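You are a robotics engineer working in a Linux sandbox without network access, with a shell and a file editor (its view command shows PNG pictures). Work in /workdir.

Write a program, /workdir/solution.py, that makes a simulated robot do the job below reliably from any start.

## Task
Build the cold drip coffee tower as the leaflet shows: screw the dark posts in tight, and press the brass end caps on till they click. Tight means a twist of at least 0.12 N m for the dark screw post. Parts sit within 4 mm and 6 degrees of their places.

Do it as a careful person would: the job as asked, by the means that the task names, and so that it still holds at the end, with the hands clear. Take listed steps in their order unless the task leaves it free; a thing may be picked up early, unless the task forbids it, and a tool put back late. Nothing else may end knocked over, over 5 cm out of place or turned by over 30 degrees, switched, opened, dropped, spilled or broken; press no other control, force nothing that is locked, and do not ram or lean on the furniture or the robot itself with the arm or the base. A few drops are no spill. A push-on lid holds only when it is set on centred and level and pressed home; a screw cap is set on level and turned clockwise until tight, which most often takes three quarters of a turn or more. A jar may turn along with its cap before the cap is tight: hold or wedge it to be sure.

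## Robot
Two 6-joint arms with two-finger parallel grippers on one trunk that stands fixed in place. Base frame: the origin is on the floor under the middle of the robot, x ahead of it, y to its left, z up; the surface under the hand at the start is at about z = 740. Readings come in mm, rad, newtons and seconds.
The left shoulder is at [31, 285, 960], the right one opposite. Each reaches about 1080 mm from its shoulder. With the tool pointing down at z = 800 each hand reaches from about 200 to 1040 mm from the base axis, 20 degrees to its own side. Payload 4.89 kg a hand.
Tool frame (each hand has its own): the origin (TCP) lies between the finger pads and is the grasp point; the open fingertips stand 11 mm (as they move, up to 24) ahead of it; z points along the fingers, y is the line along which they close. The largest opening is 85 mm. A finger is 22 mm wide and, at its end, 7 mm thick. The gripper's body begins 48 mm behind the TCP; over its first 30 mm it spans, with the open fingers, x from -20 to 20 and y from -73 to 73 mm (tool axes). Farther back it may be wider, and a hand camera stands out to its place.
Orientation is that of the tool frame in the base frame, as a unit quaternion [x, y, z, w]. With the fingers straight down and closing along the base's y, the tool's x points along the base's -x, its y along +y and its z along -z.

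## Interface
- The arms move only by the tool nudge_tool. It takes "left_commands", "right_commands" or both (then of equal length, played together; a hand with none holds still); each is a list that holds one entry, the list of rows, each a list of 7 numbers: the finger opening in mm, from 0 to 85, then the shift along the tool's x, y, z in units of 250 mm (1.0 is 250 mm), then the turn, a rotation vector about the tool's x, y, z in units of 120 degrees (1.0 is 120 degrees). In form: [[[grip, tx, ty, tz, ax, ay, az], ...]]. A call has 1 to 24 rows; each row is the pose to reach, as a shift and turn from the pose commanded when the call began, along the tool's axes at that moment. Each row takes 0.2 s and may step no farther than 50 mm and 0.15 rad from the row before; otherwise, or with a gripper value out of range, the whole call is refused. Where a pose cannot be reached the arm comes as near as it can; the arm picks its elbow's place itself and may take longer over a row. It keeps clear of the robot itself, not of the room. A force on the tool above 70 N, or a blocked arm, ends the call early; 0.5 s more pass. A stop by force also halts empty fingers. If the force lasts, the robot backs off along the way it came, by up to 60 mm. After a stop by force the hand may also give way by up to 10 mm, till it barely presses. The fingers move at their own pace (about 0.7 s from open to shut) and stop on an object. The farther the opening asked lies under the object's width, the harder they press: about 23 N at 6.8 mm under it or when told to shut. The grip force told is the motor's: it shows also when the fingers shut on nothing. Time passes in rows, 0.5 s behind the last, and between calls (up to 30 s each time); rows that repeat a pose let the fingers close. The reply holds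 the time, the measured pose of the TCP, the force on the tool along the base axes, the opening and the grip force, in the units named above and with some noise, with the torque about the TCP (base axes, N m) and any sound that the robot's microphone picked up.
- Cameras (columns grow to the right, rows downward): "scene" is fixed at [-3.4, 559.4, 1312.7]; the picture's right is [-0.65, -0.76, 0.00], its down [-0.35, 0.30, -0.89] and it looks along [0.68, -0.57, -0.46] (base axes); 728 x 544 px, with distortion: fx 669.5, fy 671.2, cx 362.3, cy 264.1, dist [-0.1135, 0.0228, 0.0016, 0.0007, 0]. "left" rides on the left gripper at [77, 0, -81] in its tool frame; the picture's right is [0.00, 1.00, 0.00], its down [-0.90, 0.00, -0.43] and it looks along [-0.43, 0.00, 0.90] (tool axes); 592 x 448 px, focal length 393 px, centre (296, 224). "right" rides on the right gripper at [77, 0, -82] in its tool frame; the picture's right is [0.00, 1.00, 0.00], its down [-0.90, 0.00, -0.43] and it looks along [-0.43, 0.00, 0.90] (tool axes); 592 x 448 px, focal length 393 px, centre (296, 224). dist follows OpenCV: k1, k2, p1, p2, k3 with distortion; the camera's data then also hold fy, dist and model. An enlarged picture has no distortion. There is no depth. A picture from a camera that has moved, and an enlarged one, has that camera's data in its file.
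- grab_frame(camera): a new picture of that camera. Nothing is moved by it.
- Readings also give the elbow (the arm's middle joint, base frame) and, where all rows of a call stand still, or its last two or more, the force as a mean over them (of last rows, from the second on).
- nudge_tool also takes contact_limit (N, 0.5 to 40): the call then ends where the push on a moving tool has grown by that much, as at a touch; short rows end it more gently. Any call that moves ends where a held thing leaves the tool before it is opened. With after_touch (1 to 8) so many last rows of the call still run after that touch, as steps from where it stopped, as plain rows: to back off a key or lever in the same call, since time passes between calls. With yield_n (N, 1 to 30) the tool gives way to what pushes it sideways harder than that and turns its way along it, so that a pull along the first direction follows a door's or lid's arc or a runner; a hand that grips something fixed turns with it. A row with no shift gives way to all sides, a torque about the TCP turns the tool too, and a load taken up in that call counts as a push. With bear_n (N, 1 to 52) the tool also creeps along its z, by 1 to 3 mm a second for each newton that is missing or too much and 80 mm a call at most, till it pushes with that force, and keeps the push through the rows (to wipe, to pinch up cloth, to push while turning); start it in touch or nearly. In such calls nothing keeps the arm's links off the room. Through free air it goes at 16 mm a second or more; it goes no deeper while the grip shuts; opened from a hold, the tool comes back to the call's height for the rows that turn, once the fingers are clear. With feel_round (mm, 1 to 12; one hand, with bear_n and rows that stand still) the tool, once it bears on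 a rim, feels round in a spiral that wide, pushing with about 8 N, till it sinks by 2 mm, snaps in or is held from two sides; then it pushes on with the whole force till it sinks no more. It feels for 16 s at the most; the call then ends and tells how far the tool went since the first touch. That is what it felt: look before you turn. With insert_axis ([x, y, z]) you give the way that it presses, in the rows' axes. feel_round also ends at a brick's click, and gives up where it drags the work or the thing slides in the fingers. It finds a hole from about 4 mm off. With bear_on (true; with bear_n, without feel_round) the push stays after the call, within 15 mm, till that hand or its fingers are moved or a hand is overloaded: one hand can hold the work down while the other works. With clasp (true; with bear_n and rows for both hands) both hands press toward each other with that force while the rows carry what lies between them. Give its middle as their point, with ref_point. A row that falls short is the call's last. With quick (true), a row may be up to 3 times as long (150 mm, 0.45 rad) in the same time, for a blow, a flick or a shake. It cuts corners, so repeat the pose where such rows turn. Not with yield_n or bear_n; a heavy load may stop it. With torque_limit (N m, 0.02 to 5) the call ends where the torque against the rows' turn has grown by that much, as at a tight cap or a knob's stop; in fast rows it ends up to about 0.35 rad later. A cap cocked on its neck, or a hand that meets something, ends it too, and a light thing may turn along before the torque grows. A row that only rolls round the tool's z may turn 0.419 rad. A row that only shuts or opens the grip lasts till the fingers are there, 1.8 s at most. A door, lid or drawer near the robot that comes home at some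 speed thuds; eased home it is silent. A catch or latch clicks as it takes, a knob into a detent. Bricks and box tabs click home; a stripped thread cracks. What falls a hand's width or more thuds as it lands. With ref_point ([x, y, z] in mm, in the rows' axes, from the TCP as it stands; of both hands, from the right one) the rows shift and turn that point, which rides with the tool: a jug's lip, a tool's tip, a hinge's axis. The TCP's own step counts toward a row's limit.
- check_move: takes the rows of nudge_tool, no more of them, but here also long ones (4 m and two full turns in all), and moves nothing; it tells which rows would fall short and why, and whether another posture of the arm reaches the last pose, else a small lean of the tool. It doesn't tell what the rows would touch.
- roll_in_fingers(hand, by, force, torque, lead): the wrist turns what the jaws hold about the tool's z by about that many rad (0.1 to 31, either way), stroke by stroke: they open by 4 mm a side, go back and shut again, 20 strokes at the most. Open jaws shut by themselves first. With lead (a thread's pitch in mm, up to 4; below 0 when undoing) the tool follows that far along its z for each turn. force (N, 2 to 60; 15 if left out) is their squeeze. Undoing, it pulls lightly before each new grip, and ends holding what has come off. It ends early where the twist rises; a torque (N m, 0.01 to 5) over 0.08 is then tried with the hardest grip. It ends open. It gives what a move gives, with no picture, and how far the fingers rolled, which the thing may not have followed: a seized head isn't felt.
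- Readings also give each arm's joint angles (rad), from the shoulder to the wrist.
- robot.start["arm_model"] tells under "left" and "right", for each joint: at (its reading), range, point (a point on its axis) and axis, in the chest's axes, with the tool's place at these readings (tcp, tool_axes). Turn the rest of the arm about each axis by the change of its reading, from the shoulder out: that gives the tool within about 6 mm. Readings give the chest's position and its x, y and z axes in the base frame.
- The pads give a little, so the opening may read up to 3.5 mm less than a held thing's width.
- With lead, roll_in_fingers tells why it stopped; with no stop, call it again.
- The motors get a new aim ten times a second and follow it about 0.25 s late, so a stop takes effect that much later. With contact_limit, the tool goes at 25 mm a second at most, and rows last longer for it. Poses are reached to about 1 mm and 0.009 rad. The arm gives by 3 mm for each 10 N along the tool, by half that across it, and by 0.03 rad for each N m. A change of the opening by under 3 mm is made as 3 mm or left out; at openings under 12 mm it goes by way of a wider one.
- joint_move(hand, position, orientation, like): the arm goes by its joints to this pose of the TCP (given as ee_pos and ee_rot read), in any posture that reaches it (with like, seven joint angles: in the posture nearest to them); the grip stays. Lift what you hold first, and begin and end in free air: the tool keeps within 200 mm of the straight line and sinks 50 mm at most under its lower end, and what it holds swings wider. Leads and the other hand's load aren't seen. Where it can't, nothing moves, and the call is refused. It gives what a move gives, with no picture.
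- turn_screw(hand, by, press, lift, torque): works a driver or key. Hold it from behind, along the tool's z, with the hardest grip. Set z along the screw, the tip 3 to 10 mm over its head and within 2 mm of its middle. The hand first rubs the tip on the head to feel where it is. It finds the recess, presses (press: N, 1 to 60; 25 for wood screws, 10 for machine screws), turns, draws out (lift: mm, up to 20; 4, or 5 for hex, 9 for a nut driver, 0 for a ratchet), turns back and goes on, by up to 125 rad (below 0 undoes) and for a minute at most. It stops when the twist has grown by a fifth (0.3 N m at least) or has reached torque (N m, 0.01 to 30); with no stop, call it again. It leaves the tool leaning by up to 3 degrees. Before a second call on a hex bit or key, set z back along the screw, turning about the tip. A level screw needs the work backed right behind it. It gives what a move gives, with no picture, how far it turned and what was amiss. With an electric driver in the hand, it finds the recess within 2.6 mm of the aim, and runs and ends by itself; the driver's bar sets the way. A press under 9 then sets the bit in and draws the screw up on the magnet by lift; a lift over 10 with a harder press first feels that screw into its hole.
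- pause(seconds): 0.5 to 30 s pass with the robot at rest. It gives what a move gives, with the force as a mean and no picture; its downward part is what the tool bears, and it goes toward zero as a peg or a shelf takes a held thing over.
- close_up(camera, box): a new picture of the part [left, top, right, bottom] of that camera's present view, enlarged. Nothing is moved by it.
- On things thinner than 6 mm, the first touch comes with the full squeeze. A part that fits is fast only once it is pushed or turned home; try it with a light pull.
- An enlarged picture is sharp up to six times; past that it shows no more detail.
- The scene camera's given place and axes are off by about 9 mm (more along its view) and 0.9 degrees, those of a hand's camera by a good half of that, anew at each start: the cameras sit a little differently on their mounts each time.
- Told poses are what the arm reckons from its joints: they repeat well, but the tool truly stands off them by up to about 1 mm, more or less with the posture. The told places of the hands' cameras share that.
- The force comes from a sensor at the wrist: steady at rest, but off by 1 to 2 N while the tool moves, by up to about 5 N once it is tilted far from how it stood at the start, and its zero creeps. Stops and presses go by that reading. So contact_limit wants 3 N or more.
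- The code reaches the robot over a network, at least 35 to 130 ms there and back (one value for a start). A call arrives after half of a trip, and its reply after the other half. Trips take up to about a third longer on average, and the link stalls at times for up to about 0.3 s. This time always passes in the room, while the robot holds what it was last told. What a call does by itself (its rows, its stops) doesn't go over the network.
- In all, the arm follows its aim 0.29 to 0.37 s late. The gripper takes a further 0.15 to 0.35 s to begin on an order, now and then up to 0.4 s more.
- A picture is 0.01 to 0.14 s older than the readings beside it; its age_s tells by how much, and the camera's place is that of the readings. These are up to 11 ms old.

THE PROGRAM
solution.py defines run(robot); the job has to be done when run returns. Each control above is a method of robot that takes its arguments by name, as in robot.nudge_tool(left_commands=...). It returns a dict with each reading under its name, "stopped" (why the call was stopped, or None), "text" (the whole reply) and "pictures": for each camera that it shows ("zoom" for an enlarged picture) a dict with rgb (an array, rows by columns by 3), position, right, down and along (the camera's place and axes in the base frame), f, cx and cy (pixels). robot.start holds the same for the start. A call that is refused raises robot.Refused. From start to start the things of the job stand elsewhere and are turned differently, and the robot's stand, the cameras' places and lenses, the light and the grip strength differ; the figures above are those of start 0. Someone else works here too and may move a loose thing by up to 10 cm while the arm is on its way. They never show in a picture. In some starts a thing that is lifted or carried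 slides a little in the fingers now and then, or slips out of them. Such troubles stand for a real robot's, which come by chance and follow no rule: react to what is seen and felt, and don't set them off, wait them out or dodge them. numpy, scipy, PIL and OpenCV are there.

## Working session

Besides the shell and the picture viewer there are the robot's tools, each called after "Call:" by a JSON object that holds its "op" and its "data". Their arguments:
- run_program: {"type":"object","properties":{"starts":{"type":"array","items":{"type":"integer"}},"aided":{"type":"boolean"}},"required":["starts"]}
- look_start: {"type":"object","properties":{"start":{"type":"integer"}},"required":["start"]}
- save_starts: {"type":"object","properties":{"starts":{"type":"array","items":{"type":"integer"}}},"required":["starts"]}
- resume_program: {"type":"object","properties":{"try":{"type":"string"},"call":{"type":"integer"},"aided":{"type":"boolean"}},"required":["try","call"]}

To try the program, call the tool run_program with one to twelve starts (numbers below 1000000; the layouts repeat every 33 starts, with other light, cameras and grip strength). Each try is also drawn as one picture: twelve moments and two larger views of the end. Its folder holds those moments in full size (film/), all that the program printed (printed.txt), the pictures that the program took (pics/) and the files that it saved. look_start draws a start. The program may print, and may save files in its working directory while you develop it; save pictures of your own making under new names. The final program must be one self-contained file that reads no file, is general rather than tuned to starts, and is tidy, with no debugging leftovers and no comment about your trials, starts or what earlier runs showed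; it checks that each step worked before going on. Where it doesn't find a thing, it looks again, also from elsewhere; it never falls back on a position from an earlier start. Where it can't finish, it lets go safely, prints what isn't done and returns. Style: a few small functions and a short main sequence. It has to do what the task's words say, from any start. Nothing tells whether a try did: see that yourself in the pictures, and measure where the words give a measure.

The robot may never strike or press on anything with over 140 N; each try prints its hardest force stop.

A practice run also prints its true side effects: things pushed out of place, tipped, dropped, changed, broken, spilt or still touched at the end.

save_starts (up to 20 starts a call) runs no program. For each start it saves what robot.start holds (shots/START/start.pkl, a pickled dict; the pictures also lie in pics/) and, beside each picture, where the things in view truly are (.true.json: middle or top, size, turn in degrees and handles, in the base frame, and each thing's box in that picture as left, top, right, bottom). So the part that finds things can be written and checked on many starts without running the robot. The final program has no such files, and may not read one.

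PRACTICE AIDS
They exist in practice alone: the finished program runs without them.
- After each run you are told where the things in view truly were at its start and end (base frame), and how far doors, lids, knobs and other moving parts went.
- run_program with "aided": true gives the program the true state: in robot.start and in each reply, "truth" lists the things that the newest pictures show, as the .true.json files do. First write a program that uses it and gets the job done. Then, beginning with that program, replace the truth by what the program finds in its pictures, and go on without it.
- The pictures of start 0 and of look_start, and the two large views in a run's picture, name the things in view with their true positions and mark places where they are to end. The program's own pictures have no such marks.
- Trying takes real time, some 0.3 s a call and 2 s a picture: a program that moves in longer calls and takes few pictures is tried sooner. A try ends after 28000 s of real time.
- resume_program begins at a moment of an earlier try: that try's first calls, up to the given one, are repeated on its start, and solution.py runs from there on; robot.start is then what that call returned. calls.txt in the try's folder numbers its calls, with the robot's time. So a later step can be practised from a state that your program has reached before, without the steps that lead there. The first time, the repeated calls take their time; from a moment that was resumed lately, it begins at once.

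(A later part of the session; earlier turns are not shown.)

```bash
cd /workdir && cat dev/p3_*.py dev/p4_*.py
```

```text
# ---------------------------------------------------------------- pictures

def ramp(x, low, high):
    return np.clip((x - low) / (high - low), 0, 1)


# How much a pixel looks like each material. u, v and l are the logs of its red over green,
# its blue over green and its brightness, each less that of the table.
COLOURS = {
    'table': lambda u, v, l: ramp(np.hypot(u, v), 0.055, 0.03),
    'glass': lambda u, v, l: ramp(v - u, 0.02, 0.05) * ramp(u, 0.09, 0.05) * ramp(l, -0.9, -0.6),
    'dark': lambda u, v, l: ramp(u, 0.22, 0.32) * ramp(l, -0.3, -0.48) * ramp(v, -0.5, -0.38),
    'pale': lambda u, v, l: ramp(u, 0.17, 0.26) * ramp(l, -0.65, -0.45) * ramp(v, -0.5, -0.38) * ramp(v, -0.1, -0.17),
    'brass': lambda u, v, l: ramp(v, -0.3, -0.45),
    'coffee': lambda u, v, l: ramp(u, 0.18, 0.28) * ramp(v, -0.1, -0.05) * ramp(l, -0.6, -0.8),
    'steel': lambda u, v, l: ramp(u, 0.02, 0.05) * ramp(u, 0.3, 0.22) * ramp(v, 0.0, 0.03),
    'white': lambda u, v, l: ramp(u, 0.06, 0.1) * ramp(u, 0.3, 0.22) * ramp(v, -0.04, 0.0) * ramp(l, -0.4, -0.2),
}


def sample(image, pixels):
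    pixels = np.clip(pixels, -9000, 9000).astype(np.float32)
    return cv2.remap(image, pixels[..., 0], pixels[..., 1], cv2.INTER_LINEAR)


def camera_pose(picture):
    axes = np.c_[picture['right'], picture['down'], picture['along']]
    return pose(picture['position'], Rotation.from_matrix(axes).as_rotvec())


class View:
    """One picture of a hand's camera."""

    def __init__(self, hand, picture):
        self.hand, self.width, self.told = hand, hand.width, camera_pose(picture)
        self.tool = self.told @ inv(hand.mount)
        self.f, self.centre = picture['f'], np.array([picture['cx'], picture['cy']]) - 0.5
        rgb = cv2.GaussianBlur(picture['rgb'].astype(np.float32), (0, 0), 1.0)
        self.vivid = 2 * rgb - rgb.mean(2, keepdims=True)
        red, green, blue = cv2.split(np.log(rgb + 6))
        self.chroma = np.dstack([cv2.blur(red - green, (3, 3)), cv2.blur(blue - green, (3, 3)), green])
        self.maps = {}

    @property
    def pose(self):
        return self.told @ self.hand.mount_error

    def pixels(self, points):
        points = apply(inv(self.pose), points)
        return self.centre + self.f * points[..., :2] / np.maximum(points[..., 2:], 1.0)

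    def shows(self, pixels, margin):
        return ((pixels > margin) & (pixels < np.array(self.chroma.shape[1::-1]) - 1 - margin)).all(-1)

    def cover(self, shapes, margin=1):
        """1 where the picture shows any of these convex shapes, each given by its corners."""
        mask = np.zeros(self.chroma.shape[:2], np.float32)
        for corners in shapes:
            if apply(inv(self.pose), corners)[:, 2].max() > 1:
                hull = cv2.convexHull(np.clip(self.pixels(corners), -30000, 30000).astype(np.int32))
                cv2.fillConvexPoly(mask, hull, 1)
        return cv2.dilate(mask, np.ones((2 * margin + 1,) * 2))

    def clear(self):
        """1 where the picture is not covered by the hand's own fingers."""
        if 'clear' not in self.maps:
            y, tip = self.width / 2, finger_tip(self.width)
            boxes = (((-12, 12), (y - 1, y + 14), (tip + 1, -40)), ((-19, 19), (y - 2, y + 34), (tip - 34, -60)))
            self.maps['clear'] = 1 - self.cover(apply(self.tool, [(a, side * b, c) for a in xs for b in ys for c in zs])
                                                for xs, ys, zs in boxes for side in (-1, 1))
        return self.maps['clear']

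    def colour(self, names):
        """From 0 to 1, how much each pixel looks like one of these materials."""
        if names not in self.maps:
            u, v, l = cv2.split(self.chroma - self.hand.table_tint)
            table = l[np.hypot(u, v) < 0.03]
            l = l - (np.percentile(table, 60) if table.size > 3000 else 0)
            self.maps[names] = np.max([COLOURS[name](u, v, l) for name in names], 0).astype(np.float32) * self.clear()
        return self.maps[names]


def table_tint(views):
    """The table's colour as one camera sees it: the commonest in the middle of the workplace."""
    middle = [(x, y, TABLE) for x in (560, 1000) for y in (-500, 500)]
    seen = np.vstack([v.chroma[v.cover([middle]) * v.clear() > 0] for v in views])
    count, *bins = np.histogram2d(*seen[:, :2].T, 150, [(-1.5, 1.5)] * 2)
    peak = np.unravel_index(ndimage.gaussian_filter(count, 0.7).argmax(), count.shape)
    tint = np.array([b[i] + 0.01 for b, i in zip(bins, peak)])
    for _ in range(3):
        tint = np.median(seen[norm(seen[:, :2] - tint[:2]) < 0.04], 0)
    return tint


# ---------------------------------------------------------------- fitting edges to pictures

class Edges:
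    """A thing's edges in one picture, and what the picture shows across each of them."""

    def __init__(self, thing, view, screens):
        self.view, self.colours, eye = view, thing.kind.colours, view.pose[:3, 3]
        points, tangents, inside, outline = thing.edges(eye)
        at = view.pixels(points)
        seen = view.shows(at, 4) & (sample(view.clear(), at[None])[0] > 0.5)
        for screen in screens:
            if screen is not thing and seen.any():
                seen[seen] = ~screen.hides(points[seen], eye)
        self.points, self.at, self.outline = points[seen], at[seen], outline[seen]
        self.along = unit(view.pixels(self.points + 0.1 * tangents[seen]) - self.at)
        self.normal = self.along[:, ::-1] * [1, -1]
        self.normal *= np.where(self.shift(inside[seen]) > 0, -1, 1)[:, None]
        self.gradient = np.stack([10 * self.shift(self.points + step) for step in np.eye(3) / 10], 1)

    def shift(self, points):
        """How far outward the edges would lie, in pixels, if they were at these points."""
        return ((self.view.pixels(points) - self.at) * self.normal).sum(1)

    def slopes(self, pivot):
        """How far they move outward with a shift along each base axis, and a turn about each through the pivot."""
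        return np.c_[self.gradient, np.cross(self.points - pivot, self.gradient)]

    def across(self, image, offsets):
        line = self.at[:, None] + offsets[..., None] * self.normal[:, None]
        return sum(sample(image, line + k * self.along[:, None]) for k in (-1.5, 0, 1.5)) / 3

    def steps(self, offsets, view=None):
        """The strength of the picture's edge at each offset."""
        vivid = (view or self.view).vivid
        return norm(self.across(vivid, offsets + 1) - self.across(vivid, offsets - 1))

    def pattern(self, view, points):
        """What that picture shows across the edges, were they at these points."""
        g = self.steps(self.shift(points)[:, None] + np.arange(-8.0, 9), view)
        g = g / (g + 12)
        return g - g.mean(1, keepdims=True)

    def telling(self, values, thing):
        """The mean of a value over those edges that show a move along the thing's axis."""
        weights = ramp(abs(self.gradient @ thing.pose[:3, 2]), 0.3, 1.2)
        return values @ weights / (weights.sum() + 5)

    def nearest(self, window):
        """The offset of the best edge within the window, and whether there is one."""
        offsets = np.arange(-window - 1, window + 1.1, 0.5)
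        g = self.steps(offsets)
        peaks = (g[:, 1:-1] >= g[:, 2:]) & (g[:, 1:-1] >= g[:, :-2])
        i = 1 + np.argmax(peaks * np.sqrt(g[:, 1:-1]) * np.exp(-(offsets[1:-1] / window) ** 2), 1)
        a, b, c = (g[np.arange(len(i)), i + k] for k in (-1, 0, 1))
        between_samples = np.clip((a - c) / (2 * (a - 2 * b + c) - 1e-6), -0.5, 0.5)
        return offsets[i] + 0.5 * between_samples, (b > 3.5) & (b >= np.maximum(a, c))

    def contrast(self, offsets):
        """How much more of the thing's colour lies inside its outline than outside, were it at each offset."""
        colour, depth = self.view.colour(self.colours), 1 + 1.5 * norm(self.gradient)[:, None]
        return (self.across(colour, offsets - depth) - self.across(colour, offsets + depth)) * self.outline[:, None]

    def evidence(self, offsets):
        g = self.steps(offsets)
        return g / (g + 12) + 0.7 * self.contrast(offsets)


def edges_in(group, views, screens):
    edges = [Edges(thing, view, screens) for thing in group for view in views]
    return [e for e in edges if len(e.points) > 5]


def displace(group, pivot, motion):
    """Shifts the things and turns them about the pivot, both along the base axes."""
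    for thing in group:
        thing.pose = pose(pivot + motion[:3], motion[3:]) @ pose(-pivot) @ thing.pose


def sliding(reach, turn=0.0, rise=0.0):
    """The motions left to a thing that rests on something level."""
    motions = np.diag([reach, reach, rise, 0, 0, turn])
    return motions[norm(motions) > 0]


def scan(group, views, screens, freedom, pivot, count=15):
    """Tries every mix of the motions in freedom; moves the group by the one that agrees best, and gives its score."""
    mixes = np.stack(np.meshgrid(*[np.linspace(-1, 1, count)] * len(freedom)), -1).reshape(-1, len(freedom))
    total, points = np.zeros(len(mixes)), 10
    for e in edges_in(group, views, screens):
        slope = e.slopes(pivot) @ freedom.T
        span = int(min(abs(slope).sum(1).max(), 250)) + 2
        evidence = e.evidence(np.arange(-span, span + 1.0))
        evidence = ndimage.maximum_filter1d(evidence, 1 + 2 * int(np.median(norm(slope)) / count), 1)
        index = np.clip(np.rint(mixes @ slope.T).astype(int) + span, 0, 2 * span)
        total += evidence[np.arange(len(slope)), index].sum(1)
        points += len(slope)
    scores = total / points - 0.01 * norm(mixes) ** 2
    displace(group, pivot, mixes[scores.argmax()] @ freedom)
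    return scores.max()


def robust_step(slope, miss, so_far, softness):
    """The least-squares step that ignores stray edges and, weakly, keeps each unknown near its first guess."""
    step, trust = np.zeros(slope.shape[1]), 10.0
    for _ in range(6):
        weighted = slope.T / (1 + ((miss - slope @ step) / softness) ** 2)
        step = np.linalg.solve(weighted @ slope + trust * np.eye(len(step)), weighted @ miss - trust * so_far)
    return step


def refine(group, views, screens, freedom, pivot):
    """Moves the group onto the nearest edges."""
    mix = np.zeros(len(freedom))
    for window in (4, 3, 2):
        edges = edges_in(group, views, screens)
        if not edges:
            break
        miss, found = stack([e.nearest(window) for e in edges])
        slope = np.vstack([e.slopes(pivot) for e in edges]) @ freedom.T
        step = robust_step(slope[found], miss[found], mix, window / 3)
        mix += step
        displace(group, pivot, step @ freedom)


def fit(group, views, screens, freedom, pivot=None):
    pivot = group[0].middle if pivot is None else pivot
    scan(group, views, screens, freedom[:3], pivot)
    refine(group, views, screens, freedom, pivot)


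def calibrate(hand, views, boards, screens):
    """Finds how the hand's camera truly sits on its mount, from boards seen in several pictures."""
    sizes, freedom = np.diag([8, 8, 8, DEG, DEG, DEG]), sliding(30, 10 * DEG)
    unknowns = np.zeros(6 + 3 * len(boards))
    for window in (0, 0, 6, 4, 3, 2, 2):
        rows, misses = [], []
        for k, board in enumerate(boards):
            for e in edges_in([board], views, screens):
                if window:
                    miss, found = e.nearest(window)
                else:
                    copy = Thing(board.kind, board.pose)
                    scan([copy], [e.view], [], sliding(16, rise=20), copy.middle, 17)
                    miss, found = e.shift(e.points + copy.middle - board.middle), np.full(len(e.at), len(e.at) > 80)
                row, camera = np.zeros((len(miss), len(unknowns))), e.view.pose
                row[:, :6] = -e.slopes(camera[:3, 3]) @ np.kron(np.eye(2), camera[:3, :3]) @ sizes
                row[:, 6 + 3 * k:9 + 3 * k] = e.slopes(board.middle) @ freedom.T
                rows.append(row[found])
                misses.append(miss[found])
        if not rows:
            return
        step = robust_step(np.vstack(rows), np.concatenate(misses), unknowns, (window or 9) / 3)
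        unknowns += step
        hand.mount_error = hand.mount_error @ pose(*np.split(sizes @ step[:6], 2))
        for board, mix in zip(boards, step[6:].reshape(-1, 3)):
            displace([board], board.middle, mix @ freedom)
    for view in views:
        view.maps.clear()


# ---------------------------------------------------------------- searching the table

SEEN, FOUND, SURE = 0.25, 0.45, 0.62     # matches that confirm a thing, that find one, and that end the search
CELL = 4.0
GRID_CORNER, GRID_SIZE = np.array([360.0, -860.0]), (220, 420)


def layer(views, images, z):
    """The means of a colour and of bare table over a level grid at that height; rows run along y, columns along x."""
    grid = np.array([[CELL, 0, GRID_CORNER[0]], [0, CELL, GRID_CORNER[1]], [0, 0, z], [0, 0, 1]])
    total = np.zeros((*GRID_SIZE[::-1], 3), np.float32)
    for view, image in zip(views, images):
        lens = np.c_[np.diag([view.f, view.f, 0])[:, :2], [*view.centre, 1]]
        total += cv2.warpPerspective(image, lens @ (inv(view.pose) @ grid)[:3], GRID_SIZE,
                                     flags=cv2.INTER_LINEAR | cv2.WARP_INVERSE_MAP)
    return [total[..., k] / (total[..., 2] + 0.4) for k in (0, 1)]


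def signs_in(view, colour):
    return cv2.blur(np.dstack([colour, view.colour(('table',)), view.clear()]), (3, 3))


def table_top(views):
    """The corners of the table."""
    green = layer(views, [signs_in(v, v.clear()) for v in views], TABLE)[1] > 0.4
    green = ndimage.binary_opening(green, iterations=2)
    labels = ndimage.label(green)[0]
    cells = np.argwhere(labels == np.bincount(labels[green]).argmax())[:, ::-1]
    return np.c_[GRID_CORNER + CELL * cv2.boxPoints(cv2.minAreaRect(cells.astype(np.float32))), np.full(4, TABLE)]


def unexplained(kind, view, table, known):
    """The kind's colours where neither the floor nor a known thing accounts for them."""
    def free(name):
        alike = view.cover([apply(t.pose, t.kind.hull) for t in known if name in t.kind.colours or t.kind is LEAFLET], 2)
        return (1 - alike) * (view.cover([table]) if name in ('dark', 'pale', 'white', 'steel') else 1)
    return np.max([view.colour((name,)) * free(name) for name in kind.colours], 0)


def probes(kind):
    """Points just inside the part and points just outside it."""
    points = np.random.default_rng(0).uniform(kind.hull.min(0) - 12, kind.hull.max(0) + 12, (9000, 3))
    points = points[points[:, 2] > kind.mirror]
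    gap, count = kind.gap(points), int(40 + kind.size / 2)
    return points[(gap > -7) & (gap < -1)][:count], points[(gap > 5) & (gap < 12)][:2 * count]


def likely_places(kind, views, table, known, rests, count, area=None):
    """The poses at which the part's shape fits its colour best; rests are pairs of tilt and height of the support."""
    signs = [signs_in(view, unexplained(kind, view, table, known)) for view in views]
    layers, places, (inner, outer), pad = {}, [], probes(kind), 70
    corners = np.int32(((table if area is None else area)[:, :2] - GRID_CORNER) / CELL)
    allowed = ndimage.binary_dilation(cv2.fillConvexPoly(np.zeros(GRID_SIZE[::-1]), corners, 1), iterations=4)

    def mean_over(points, sign):
        total = np.zeros(GRID_SIZE[::-1], np.float32)
        for x, y, z in np.rint(points / CELL).astype(int):
            if z not in layers:
                layers[z] = [np.pad(image, pad) for image in layer(views, signs, z * CELL)]
            total += layers[z][sign][pad + y:pad + y + GRID_SIZE[1], pad + x:pad + x + GRID_SIZE[0]]
        return total / len(points)

    for tilt, level in rests:
        for yaw in kind.yaws(tilt):
            T = resting(kind, 0, 0, level, tilt * DEG, yaw)
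            around = apply(T, outer)
            around = around[(around[:, 2] > level) & (around[:, 2] < apply(T, kind.hull)[:, 2].max())]
            colour, bare = (mean_over(apply(T, inner), sign) for sign in (0, 1))
            score = np.where(allowed & (colour > 0.06), colour - 1.5 * bare - mean_over(around, 0), -9)
            for _ in range(3 if len(kind.yaws(tilt)) > 1 else 12):
                row, column = np.unravel_index(score.argmax(), score.shape)
                places.append((score[row, column], moved(T, [*(GRID_CORNER + CELL * np.array([column, row])), 0])))
                cv2.circle(score, (int(column), int(row)), 5, -9, -1)
    return [T for score, T in sorted(places, key=lambda place: -place[0])[:count] if score > -9]


def facing(thing, views, count=6):
    """The views that show the thing best."""
    def off_centre(view):
        at = view.pixels(thing.middle)
        return norm(at - view.centre + [0, 40]) + 300 * (1 - sample(view.clear(), at[None, None])[0, 0])
    return sorted(views, key=off_centre)[:count]


def leeway(thing, reach):
    """The small motions by which a resting thing may differ from a guess."""
    if isinstance(thing.kind, Slab):
        return sliding(reach * max(1, thing.kind.size / 100), 7 * DEG)
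    if abs(thing.pose[2, 2]) > 0.99:
        return sliding(reach)
    return np.vstack([sliding(reach, 12 * DEG, 3.0), [0, 0, 0, *thing.pose[:3, 1] * 6 * DEG]])


def match(group, views, screens):
    """How well the pictures show the things just there: about 0.7 if clearly, under 0.2 if not, nan if out of sight."""
    scores = []
    for e in edges_in(group, views, screens):
        miss, found = e.nearest(2)
        sharp, depth = found & (abs(miss) < 1.2), 1 + 2 * norm(e.gradient)[:, None]
        inside = e.across(e.view.colour(e.colours), -depth) - e.across(e.view.colour(('table',)), -depth)
        outside = e.across(e.view.colour(e.colours), depth)
        score = 0.6 * sharp + 0.4 * np.where(e.outline, (inside - outside)[:, 0], sharp)
        scores.append(score * (1.2 if 'glass' in e.colours else 1))
    count = sum(map(len, scores))
    return np.concatenate(scores).sum() / (count + 10) if count > 25 else np.nan


def follow(group, views, screens, freedom, pivot=None):
    """Fits the group where the pictures show it, and gives the match; where they don't, it is left as it was."""
    before = [thing.pose for thing in group]
    fit(group, views, screens, freedom, pivot)
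    score = match(group, views, screens)
    if not score > SEEN:
        for thing, T in zip(group, before):
            thing.pose = T
    return score


def perches(kind, things):
    return [t.pose @ pose(place) for t in things for place in PERCHES.get((kind, t.kind), ())]


def guesses(kind, views, table, known):
    """Lists of poses at which one more part of that kind may lie loose, each with a bonus; the likeliest list first."""
    yield 0.05, likely_places(kind, views, table, known, kind.rests, 20)
    yield 0, likely_places(kind, views, table, known, [(tilt, TABLE) for tilt in kind.tilts], 90)
    for support in (t for t in known if t.kind in (BASE, PLATE, RACK, STAND) and isinstance(kind, Round)):
        top = apply(support.pose, support.kind.corners(support.kind.height))
        yield 0, likely_places(kind, views, table, known, [(tilt, top[0, 2]) for tilt in kind.tilts], 25, top)


def has_room(thing, known, depth=np.inf):
    """Whether the thing stands apart from those known, and cuts into none of them by more than depth."""
    balls, solid = thing.balls(), isinstance(thing.kind, Round) and depth < np.inf
    return all(norm(thing.middle - other.middle) > 18 and other.gap(thing.middle) > 1
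               and not (solid and (balls[:, 3] - other.gap(balls[:, :3])).max() > depth)
               for other in known if norm(thing.middle - other.middle) < thing.kind.size + other.kind.size)


def best_of(kind, poses, views, known, depth):
    """The match of the best of these guesses once it is fitted, and that thing."""
    things = [t for t in (Thing(kind, T) for T in poses) if has_room(t, known, depth + 6)]
    things.sort(key=lambda t: -scan([t], facing(t, views, 4), known, leeway(t, 8)[:3], t.middle, 11))
    best = 0.0, None
    for thing in things[:5]:
        near = facing(thing, views)
        fit([thing], near, known, leeway(thing, 5))
        score = match([thing], near, known)
        best = (score, thing) if score > best[0] and has_room(thing, known, depth) else best
    return best


def find(kind, views, table, known, hints):
    """One more part of that kind than those known, or None if the pictures show none; hints are places made for it."""
    score, best = best_of(kind, hints + perches(kind, known), views, known, np.inf)
    best_score, best = (score + 0.12, best) if score > FOUND else (FOUND, None)
    for bonus, poses in guesses(kind, views, table, known) if best_score < SURE else ():
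        score, thing = best_of(kind, poses, views, known, 4)
        best_score, best = (score + bonus, thing) if score + bonus > best_score else (best_score, best)
        if best_score > SURE:
            break
    return best


def rough_boards(views, table):
    """The base and the plates, told from single pictures, which works before the cameras are calibrated."""
    def alone(kind, T):
        fits = [(Thing(kind, T), [view]) for view in facing(Thing(kind, T), views, 2)]
        for thing, view in fits:
            fit([thing], view, [], np.vstack([sliding(20, 8 * DEG), sliding(0, rise=15)]))
        score = np.mean([np.nan_to_num(match([thing], view, [])) for thing, view in fits])
        return score, Thing(kind, moved(fits[0][0].pose, UP * (T - fits[0][0].pose)[2, 3]))

    boards, wanted = [], list(BOARDS)
    while wanted:
        fits = [alone(kind, T) for kind in dict.fromkeys(wanted) for T in likely_places(kind, views, table, boards, kind.rests, 12)]
        score, board = max((found for found in fits if has_room(found[1], boards)), key=lambda found: found[0], default=(0, None))
        if score < FOUND:
            break
        boards.append(board)
        wanted.remove(board.kind)
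    return boards
```

```bash
cd /workdir && cat dev/p5_*.py dev/p6_*.py
```

```text
# ---------------------------------------------------------------- the arms

class Trouble(Exception):
    """A step did not go as it should."""


DOWN = pose(turn=(0, np.pi, 0))
SPARE = 13.0      # how much wider than a part the fingers open
SQUEEZE = 3.5     # how far under its width they close to carry it


def finger_tip(width):
    """How far the fingertips stand ahead of the TCP at that opening."""
    return 11 + 57.15 * (np.sqrt(1 - (0.641 - (85 - width) / 114.3) ** 2) - 0.7675)


def hand_balls(opening, width=None):
    """Balls (x, y, z, radius) that fill the hand, the pads first, with the fingers as long as they get at width."""
    y, tip = opening / 2, finger_tip(opening if width is None else width)
    finger = [(x, y + 3.5, tip - back, 3.5) for x in (-7, 0, 7) for back in (3.5, 11, 20, 32)]
    finger += [(0, y + 7.5, tip - back, 6.5) for back in (16, 27, 38)]
    finger += [(x, b, c, 11) for x in (-8, 8) for b, c in (
        (y + 6, tip - 54), (y + 20, tip - 54), (y / 2 + 38, tip / 2 - 67), (56, -82))]
    finger += [(x, 12.7 + k * (y - 5.9), k * (tip + 33) - 79, 7) for x in (-11, 0, 11) for k in (0.35, 0.55, 0.75)]
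    body = [(0, 0, -68, 20), (0, 20, -68, 20), (0, -20, -68, 20), (0, 0, -112, 43), (0, 0, -150, 45), (0, 0, -195, 50),
            (-40, 0, -86, 18), (-40, 0, -112, 18), (84, 8, -93, 25), (84, -8, -93, 25), (55, 0, -120, 20)]
    return np.array([(a, side * b, c, r) for a, b, c, r in finger for side in (-1, 1)] + body, float)


PADS = 24


def tool_pose(q):
    """Poses from rows of x, y, z, yaw, tilt and roll; with no turn the fingers point down."""
    T = np.tile(DOWN, (len(q), 1, 1))
    T[:, :3, :3] = Rotation.from_euler('ZYX', q[:, 3:] * [1, -1, 1]).as_matrix() @ DOWN[:3, :3]
    T[:, :3, 3] = q[:, :3]
    return T


def arm_posture(side, tools):
    """For each pose of the tool: balls that fill the arm, how hard the pose is to reach, and the last joint's angle."""
    root, along = np.array([60, 420 * side, 960]), tools[:, :3, 2]
    hub = tools[:, :3, 3] - 242 * along
    away = norm(hub[:, :2] - root[:2])
    swing = np.arctan2(hub[:, 1] - root[1], hub[:, 0] - root[0]) + side * np.arcsin(134 / np.maximum(away, 135))
    out = np.c_[np.cos(swing), np.sin(swing), 0 * swing]
    across = np.cross(UP, out)
    link = unit(np.cross(along, across))
    inward = -side * across
    wrist = hub - 100 * link - 134 * inward
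    span = norm(wrist - root)
    lift = np.arcsin((wrist[:, 2] - root[2]) / span) + np.arccos(np.clip((425 ** 2 + span ** 2 - 392 ** 2) / (850 * span), -1, 1))
    elbow = root + 425 * (np.cos(lift)[:, None] * out + np.sin(lift)[:, None] * UP)
    centres = [hub, hub - 50 * link, wrist + 134 * inward, wrist + 70 * inward]
    centres += [wrist + k * (elbow - wrist) for k in np.linspace(0, 1, 7)]
    centres += [elbow + 138 * inward + k * (root - elbow) for k in (0, 0.2, 0.4, 0.6)]
    radii = np.r_[[60] * 4, np.linspace(60, 72, 7), [78] * 4]
    roll = np.arctan2(-(tools[:, :3, 1] * link).sum(1), -(tools[:, :3, 0] * link).sum(1))
    lean = abs((along * across).sum(1))
    reachable = (span < 802) & (away > 310) & (abs(roll) < 166 * DEG) & (lean < 0.85) & (along[:, 2] < -0.4)
    strain = ramp(span, 760, 802) + ramp(away, 370, 310) + ramp(abs(roll), 2.3, 2.9) / 2 + ramp(lean, 0.4, 0.85)
    return np.stack(centres, 1), radii, np.where(reachable, strain, np.inf), roll


class Hand:
    """One arm with its gripper and camera. load is the part that it holds, with its pose in the tool's frame."""

    def __init__(self, robot, name, side):
        self.robot, self.name, self.side = robot, name, side
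        self.grip, self.load, self.heard = 85.0, None, ''
        self.came_from, self.first_sight, self.slide = None, None, 0.0
        self.mount_error, self.table_tint = np.eye(4), None
        self.read(robot.start)
        self.mount = inv(self.pose) @ camera_pose(robot.start['pictures'][name])

    def read(self, reply):
        keys = 'ee_pos', 'ee_rot', 'ft_force', 'wrist_torque', 'gripper_width', 'grip_force'
        place, turn, force, torque, self.width, self.squeeze = (reply[f'{self.name}_{key}'] for key in keys)
        self.pose, self.force, self.twist = pose(place, Rotation.from_quat(turn).as_rotvec()), np.array(force), torque[2]
        self.heard += str(reply.get('heard', ''))

    def picture(self):
        return View(self, self.robot.grab_frame(camera=self.name)['pictures'][self.name])

    def config(self, tool):
        """x, y, z, yaw, tilt and roll of that pose, with a yaw that the last joint reaches without unwinding."""
        angles = Rotation.from_matrix(tool[:3, :3] @ DOWN[:3, :3]).as_euler('ZYX') * [1, -1, 1]
        roll = arm_posture(self.side, tool[None])[3][0]
        angles[0] = roll + wrap(angles[0] - roll)
        return np.r_[tool[:3, 3], angles]

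    def play(self, poses, **limits):
        """One call through these poses; tells whether it was stopped."""
        rows = [[self.grip, *T[:3, 3] / 250, *turn_of(T) / (120 * DEG)] for T in inv(self.pose) @ np.array(poses)]
        try:
            reply = self.robot.nudge_tool(**{f'{self.name}_commands': [np.array(rows).tolist()]}, **limits)
        except self.robot.Refused as refusal:
            raise Trouble(f'a move was refused ({refusal})')
        self.read(reply)
        if self.load and self.squeeze < 1:
            self.load = None
            raise Trouble('the part slipped out of the fingers')
        return bool(reply['stopped'])

        if opening != self.grip:
            self.grip = float(opening)
            self.play(self.pose[None])

    def glide(self, goal, step=None, **limits):
        """Goes straight to the goal, easing in and out, by at most step a row; tells whether it was stopped on the way."""
        step, turn = step or (14 if self.load else 40), 0.08 if self.load else 0.12
        start, end = self.config(self.pose), self.config(goal)
        rows = max(norm(end[:3] - start[:3]) / step, norm(end[3:] - start[3:]) / turn)
        calls = int(rows / 21) + 1
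        count = int(rows / calls) + 3
        ease = np.cumsum([min(k + 1, count - k, 3) for k in range(count)])
        for target in np.linspace(start, end, calls + 1)[1:]:
            here = self.config(self.pose)
            if self.play(tool_pose(here + np.outer(ease / ease[-1], target - here)), **limits):
                return True
        return False

    def move(self, goal, within=3.0, **limits):
        """Glides to the goal and makes sure that it is there; where it meets something, it draws back."""
        start, force = self.pose, norm(self.force)
        for _ in range(3):
            if self.glide(goal, **limits) or norm(self.force) > force + 14:
                self.glide(moved(self.pose, 30 * unit((start - self.pose)[:3, 3])), 6)
                raise Trouble(f'the {self.name} hand met something')
            miss = inv(self.pose) @ goal
            if max(norm(miss[:3, 3]), 100 * norm(turn_of(miss))) < within:
                return
        if norm(miss[:3, 3]) > 3:
            raise Trouble(f'the {self.name} hand fell short')


# ---------------------------------------------------------------- planning

BACK_OFF = 70.0   # how far behind a grip the hand stops to look


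def backed(tool, distance=BACK_OFF):
    return tool @ pose((0, 0, -distance))


def raised(tool, height):
    return moved(tool, UP * height)


class Seat:
    """A place in the tower, and the part that has been put there."""

    def __init__(self, kind, offset):
        self.kind, self.offset, self.part = kind, pose(offset), None


class Room:
    """What is known of the table and the things on it."""

    def __init__(self, robot):
        self.hands = [Hand(robot, 'left', 1), Hand(robot, 'right', -1)]
        self.things, self.seats, self.measured_by = [], [], None
        self.tried = []               # the plans that were begun for the seat in hand
        self.table = np.array([[430, -600, TABLE], [1130, 600, TABLE]])
        self.floor = TABLE + 220      # the hands keep this high until the table has been seen

    def others(self, *things):
        return [t for t in self.things if t not in things]

    def having(self, things):
        """The room as it would be with just these things in it."""
        room = copy(self)
        room.things = things
        return room

    def of_kind(self, *kinds):
        return [t for t in self.things if t.kind in kinds]

    def tower(self):
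        return self.of_kind(BASE) + [seat.part for seat in self.seats if seat.part in self.things]

    def goal(self, seat):
        return self.of_kind(BASE)[0].pose @ seat.offset

    def gaps(self, centres, radii, things):
        """The least distance from each set of balls to the table, the walls and these things, up to 40 mm."""
        x, y, z = np.moveaxis(centres, -1, 0)
        (_, right, _), (back, left, _) = self.table.min(0), self.table.max(0)
        gaps = np.min([z - self.floor, back - x, left + 220 - y, y - right + 220], 0)
        low, high = centres.min((0, 1)) - 120, centres.max((0, 1)) + 120
        for thing in things:
            middle, size = thing.middle, thing.kind.size
            if (middle + size > low).all() and (middle - size < high).all():
                near = norm(centres - middle) < radii + size + 40
                gaps[near] = np.minimum(gaps[near], thing.gap(centres[near]))
        return np.minimum((gaps - radii).min(-1), 40)

    def clearance(self, hand, tools, balls, things):
        """For each pose of the tool: the room around the balls that ride on it and around the arm."""
        centres = np.einsum('nij,bj->nbi', tools[:, :3, :3], balls[:, :3]) + tools[:, None, :3, 3]
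        arm, radii = arm_posture(hand.side, tools)[:2]
        centres, radii = np.concatenate([centres, arm], 1), np.r_[balls[:, 3], radii]
        to_parked_arm = np.maximum(hand.side * centres[..., 1] + 360, 1110 - centres[..., 2]) - radii
        return np.minimum(self.gaps(centres, radii, things), to_parked_arm.min(-1))


def hanging(part):
    """Balls that fill the part, and the room below it that it would take up after sliding in the fingers."""
    balls = part.balls()
    return np.vstack([balls, balls - [0, 0, max(8, part.kind.height / 5), 0]])


def way_cost(room, hand, waypoints, balls):
    """The length of a way, counting tight places and those where a load could fall far many times; infinite if barred."""
    legs = [np.linspace(a, b, 2 + int(norm((b - a) * [1, 1, 1, 150, 200, 200]) / 14))[1:] for a, b in zip(waypoints, waypoints[1:])]
    tools = tool_pose(np.vstack([waypoints[0], *legs]))
    _, _, strain, roll = arm_posture(hand.side, tools)
    if np.isinf(strain[3:]).any() or abs(np.diff(roll)).max() > 1:
        return np.inf
    gaps = room.clearance(hand, tools, balls, room.things)
    if gaps.min() < min(6, gaps[0] - 1, gaps[-1] - 1):
        return np.inf
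    cost = 1 + 30 * ramp(gaps, 35, 0) ** 3
    if hand.load:
        x, _, z = (tools @ hand.load.pose)[:, :3, 3].T
        cost = cost / 2 + ((z - TABLE) / 200) ** 2 + 3 * ramp(x - room.table[:, 0].min(), 80, -20)
    return cost.sum() + 2 * len(legs)


def low_ways(start, goal):
    """Ways that cross low and climb only when they are near the goal."""
    bearing = np.arctan2(*(start - goal)[1::-1])
    for z, turn, away, late in product(start[2] + np.array([0, 30, 70, 120, 170]), (0, -0.8, 0.8), (70, 120, 180), (0, 1)):
        near = goal[:2] + away * np.array([np.cos(bearing + turn), np.sin(bearing + turn)])
        if z < goal[2] - 40:
            yield [start, np.r_[start[:2], z, start[3:]], np.r_[near, z, (start if late else goal)[3:]], np.r_[near, goal[2:]], goal]


def ways(start, goal, loaded):
    """Lists of ways from start to goal: first straight, or up, across and down; then by other stops."""
    low, top = sorted([start[2], goal[2]])
    over = [[start, np.r_[start[:2], z, start[3:]], np.r_[goal[:2], z, goal[3:]], goal]
            for z in [*top + np.array([0, 30, 60, 100, 150, 210, 280]), *np.arange(low + 60, top - 30, 70)]]
    yield [[start, goal], *over, *(low_ways(start, goal) if loaded else ())]
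    chance = np.random.default_rng(0)
    for _ in range(6):
        batch = []
        for _ in range(40):
            ends = [q + chance.uniform(0, 1) * np.r_[-120 * tool_pose(q[None])[0, :3, 2], 0, 0, 0] for q in (start, goal)]
            z, inward = top + chance.uniform(0, 300), chance.uniform(0, 200, 2)
            stops = [np.r_[q[0] - d * (q[0] > 560), q[1], z, q[3:]] for q, d in zip((start, goal), inward)]
            middle = (stops[0] + stops[1]) / 2 + chance.normal(0, [100, 100, 40, 0.3, 0.2, 0])
            batch.append([start, *(q for q in (ends[0], stops[0], middle, stops[1], ends[1]) if chance.random() < 0.6), goal])
        yield batch


def route(room, hand, goal):
    """The stops by which the hand, with what it holds, gets round everything known to the goal; or None."""
    balls = hand_balls(hand.width)
    if hand.load:
        load = hanging(Thing(hand.load.kind, hand.pose @ hand.load.pose))
        balls = np.vstack([balls, np.c_[apply(inv(hand.pose), load[:, :3]), load[:, 3]]])
    best, best_cost = None, np.inf
    for batch in ways(hand.config(hand.pose), hand.config(goal), hand.load):
        for way in batch:
            way = [way[0]] + [b for a, b in zip(way, way[1:]) if norm(b - a) > 0.01]
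            cost = way_cost(room, hand, way, balls) if len(way) > 1 else 0
            best, best_cost = (way, cost) if cost < best_cost else (best, best_cost)
        if best_cost < 170:
            break
    return best


def travel(room, hand, goal, feel=0.0):
    """Takes the hand to the goal; over the last feel mm it goes slowly and stops at a touch."""
    stops = route(room, hand, goal)
    if stops is None:
        raise Trouble(f'the {hand.name} hand has no free way')
    if feel and len(stops) > 1:
        stops[-1] = stops[-1] + (stops[-2] - stops[-1]) * min(1, feel / max(norm((stops[-2] - stops[-1])[:3]), 1))
    for stop in stops[1:]:
        hand.move(tool_pose(stop[None])[0], 5.0)
    if feel:
        hand.move(goal, 5.0, step=5, contact_limit=12)


def park(room, hand):
    spot = upright(450, 450 * hand.side, 1150) @ DOWN
    if norm(hand.pose[:3, 3] - spot[:3, 3]) > 10:
        travel(room, hand, spot)


def make_way(room, hand):
    for other in room.hands:
        if other is not hand:
            park(room, other)


def look(room, hand, point, distance, yaw=0.0):
    """A picture of the point from about that far and with about that yaw."""
    q = np.array([[0, 0, 0, yaw + a, tilt, 0, d] for a in np.arange(-60, 61, 20) * DEG
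                  for tilt in np.arange(-20, 41, 10) * DEG for d in distance * np.array([0.85, 1, 1.15])])
    tools = tool_pose(q[:, :6])
    cameras = tools @ hand.mount
    tools[:, :3, 3] = point - q[:, 6:] * cameras[:, :3, 2] - cameras[:, :3, 3]
    gaps = room.clearance(hand, tools, hand_balls(hand.width), room.things)
    cost = arm_posture(hand.side, tools)[2] + abs(q[:, 3] - yaw) + 2 * abs(q[:, 4] + 10 * DEG) + 3 * abs(q[:, 6] / distance - 1)
    cost = np.where(gaps > 25, cost, np.inf)
    if np.isinf(cost.min()):
        return []
    travel(room, hand, tools[cost.argmin()])
    return [hand.picture()]


Hold = namedtuple('Hold', 'tool width opening cost')
SPINS = np.array([upright(0, 0, 0, a * DEG) for a in range(0, 360, 15)])


def plate_holds():
    """One finger in the middle hole and one on the long or the short edge."""
    for (x, y, yaw), width, cost in (((0, 41, 0), 41.8, 0), ((56, 0, 90), 72, 1)):
        for flip, (tilt, depth) in product((0, 180), [(tilt, 14) for tilt in range(-24, 25, 8)] + [(-6, 2), (0, 3), (6, 2)]):
            turn = upright(x, y, 5, (yaw + flip) * DEG) @ pose(turn=(0, -tilt * DEG, 0)) @ DOWN
            yield Hold(backed(turn, finger_tip(width) - depth), width, width + SPARE, cost + abs(tilt) / 8 + (14 - depth) / 2)


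def round_holds(kind):
    """Both pads flat against one of the part's bands, at every tilt and depth that the hand has room for."""
    for (low, high), tilt, depth in product(kind.bands, range(-180, 180, 15), (2, 7, 13, 20)):
        for z in np.linspace(low + 1, high - 1, 2 + int((high - low) / 12)):
            turn = pose(UP * z, (0, -tilt * DEG, 0)) @ DOWN
            pad = apply(turn, [(x, 0, depth - back) for x in np.arange(-10, 11) for back in np.arange(1.5, 36)])
            half = np.sqrt(np.maximum(kind.radius_at(pad[:, 2]) ** 2 - pad[:, 0] ** 2, 0))
            width, touched = 2 * half.max(), pad[half > half.max() - 0.3, 2]
            if touched.min() < low or touched.max() > high or width < 2 * kind.radius_at(z) - 0.3:
                continue
            tool, shut, wide = backed(turn, finger_tip(width) - depth), hand_balls(width)[PADS:], hand_balls(width + SPARE)
            tests = [(tool, shut)] + [(backed(tool, d), wide) for d in (0, 15, 30)]
            if all((kind.gap(apply(T, balls[:, :3])) > balls[:, 3] + 0.5).all() for T, balls in tests):
                overlap = high - pad[abs(pad[:, 0]) < 4, 2].min()
                cost = 1.5 * ramp(np.ptp(touched), 28, 4) + 2 * ramp(overlap, 26, 4) + ramp(depth, 8, 2)
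                cost += 2 * (low != kind.bands[0][0])
                yield Hold(tool, width, width + SPARE, cost)
                if depth == 7:
                    yield Hold(tool, width, width + SPARE / 2, cost + 4)


@lru_cache(None)
def holds(kind):
    return sorted(plate_holds() if kind is PLATE else round_holds(kind), key=lambda hold: hold.cost)


def alike(hold, other):
    return hold.tool[:3, 2] @ other.tool[:3, 2] > 0.99


def aims(kind, where, hold):
    """The poses of the tool that have this hold on the part at that pose."""
    return where @ SPINS[::12 if kind is PLATE else 1] @ hold.tool


def awkwardness(hand, tools):
    return arm_posture(hand.side, tools)[2] + 3 * (1 + tools[:, 2, 2]) + 4 * abs(tools[:, 2, 1])


def rise_of(room, kind, where, things):
    """How far the part has to be raised from that pose to be well clear."""
    balls, heights = hanging(Thing(kind, where)), np.arange(35, 136, 10)
    gaps = room.gaps(balls[:, :3] + heights[:, None, None] * UP, balls[:, 3], things)
    return heights[np.argmax(gaps >= min(15, gaps.max() - 1))]


def aim_costs(room, hand, tools, hold, rise, things):
    """How awkward each of these poses is for gripping or letting go; infinite where it can't be done."""
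    stages = [tools, backed(tools, 20), backed(tools, 45), backed(tools), raised(tools, rise / 2), raised(tools, rise)]
    cost = np.max([awkwardness(hand, T) for T in stages[::3] + stages[-1:]], 0)
    able = np.isfinite(cost)
    if able.any():
        balls, poses = hand_balls(hold.opening, hold.width), np.concatenate([T[able] for T in stages])
        tips, rest = (room.clearance(hand, poses, b, things).reshape(6, -1).min(0) for b in np.split(balls, [PADS]))
        cost[able] += np.where((tips > 1.5) & (rest > 3), 2 * ramp(tips, 5, 1) + 4 * ramp(rest, 18, 2) ** 2, np.inf)
    return cost


def stroke_costs(costs):
    """For turning clockwise from each aim through those before it: the cost, and the angle that is free."""
    worst = np.maximum.accumulate([np.roll(costs, k) for k in range(11)], 0)[3:]
    angles = np.arange(3, 11) * 15 * DEG
    totals = worst + 3 / angles[:, None]
    return totals.min(0), angles[totals.argmin(0)]


class Grip:
    """One hold of one hand on a part as it lies; picks are the poses of the tool that have it."""

    def __init__(self, room, thing, lift, hand, hold):
        self.room, self.thing, self.lift, self.hand, self.hold = room, thing, lift, hand, hold
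        self.picks = aims(thing.kind, thing.pose, hold)
        self.cost = hold.cost + sum(0.7 * (plan.hand is hand) * (1 + alike(plan.hold, hold)) for plan in room.tried[1:])
        self.least = self.cost + awkwardness(hand, self.picks).min()

    @cached_property
    def costs(self):
        things = self.room.others(self.thing)
        return self.cost + aim_costs(self.room, self.hand, self.picks, self.hold, self.lift, things)


Plan = namedtuple('Plan', 'cost hand thing hold pick lift place drop stroke')


def grips(room, *parts):
    """All ways to take one of the parts, those that promise most first."""
    lifts = [rise_of(room, part.kind, part.pose, room.others(part)) for part in parts]
    options = [Grip(room, part, lift, hand, hold)
               for part, lift in zip(parts, lifts) for hand, hold in product(room.hands, holds(part.kind))]
    return sorted((grip for grip in options if grip.least < np.inf), key=lambda grip: grip.least)


def easiest(room, options, goal, screwed):
    """The easiest pair of a grip and a pose for letting go at the goal, or None."""
    best, drop = Plan(np.inf, *[None] * 8), None
    for grip in options:
        hand, hold, kind, things = grip.hand, grip.hold, grip.thing.kind, room.others(grip.thing)
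        places = aims(kind, goal, hold)
        least = awkwardness(hand, places).min() + 1.1 * screwed
        if grip.least + least >= best.cost or grip.costs.min() + least >= best.cost:
            continue
        drop = drop or rise_of(room, kind, goal, things)
        to_place, strokes = aim_costs(room, hand, places, hold, drop, things), np.zeros(len(places))
        if screwed:
            to_place, strokes = stroke_costs(to_place)
        rolls = [arm_posture(hand.side, T)[3] for T in (grip.picks, places)]
        costs = grip.costs[:, None] + to_place + 0.1 * (abs(rolls[0][:, None] - rolls[1]) + abs(rolls[0][:, None]))
        i, j = np.unravel_index(costs.argmin(), costs.shape)
        if costs[i, j] < best.cost:
            best = Plan(costs[i, j], hand, grip.thing, hold, grip.picks[i], grip.lift, places[j], drop, strokes[j])
    return best if best.hand else None


def has_ways(room, plan):
    """Whether the hand finds its way to the part, and with the part to the goal."""
    empty, full = copy(plan.hand), copy(plan.hand)
    empty.width = plan.hold.opening
    full.width, full.pose, full.load = plan.hold.width, raised(plan.pick, plan.lift), Thing(plan.thing.kind, inv(plan.hold.tool))
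    return route(room, empty, backed(plan.pick)) and route(room.having(room.others(plan.thing)), full, raised(plan.place, plan.drop))


def best_plan(room, options, goal, screwed=False):
    """The easiest way to bring a part to the goal by one of these grips, or None."""
    for _ in range(4):
        plan = easiest(room, options, goal, screwed)
        if plan is None or has_ways(room, plan):
            return plan
        options = [grip for grip in options if grip.hand is not plan.hand or not alike(grip.hold, plan.hold)]
```

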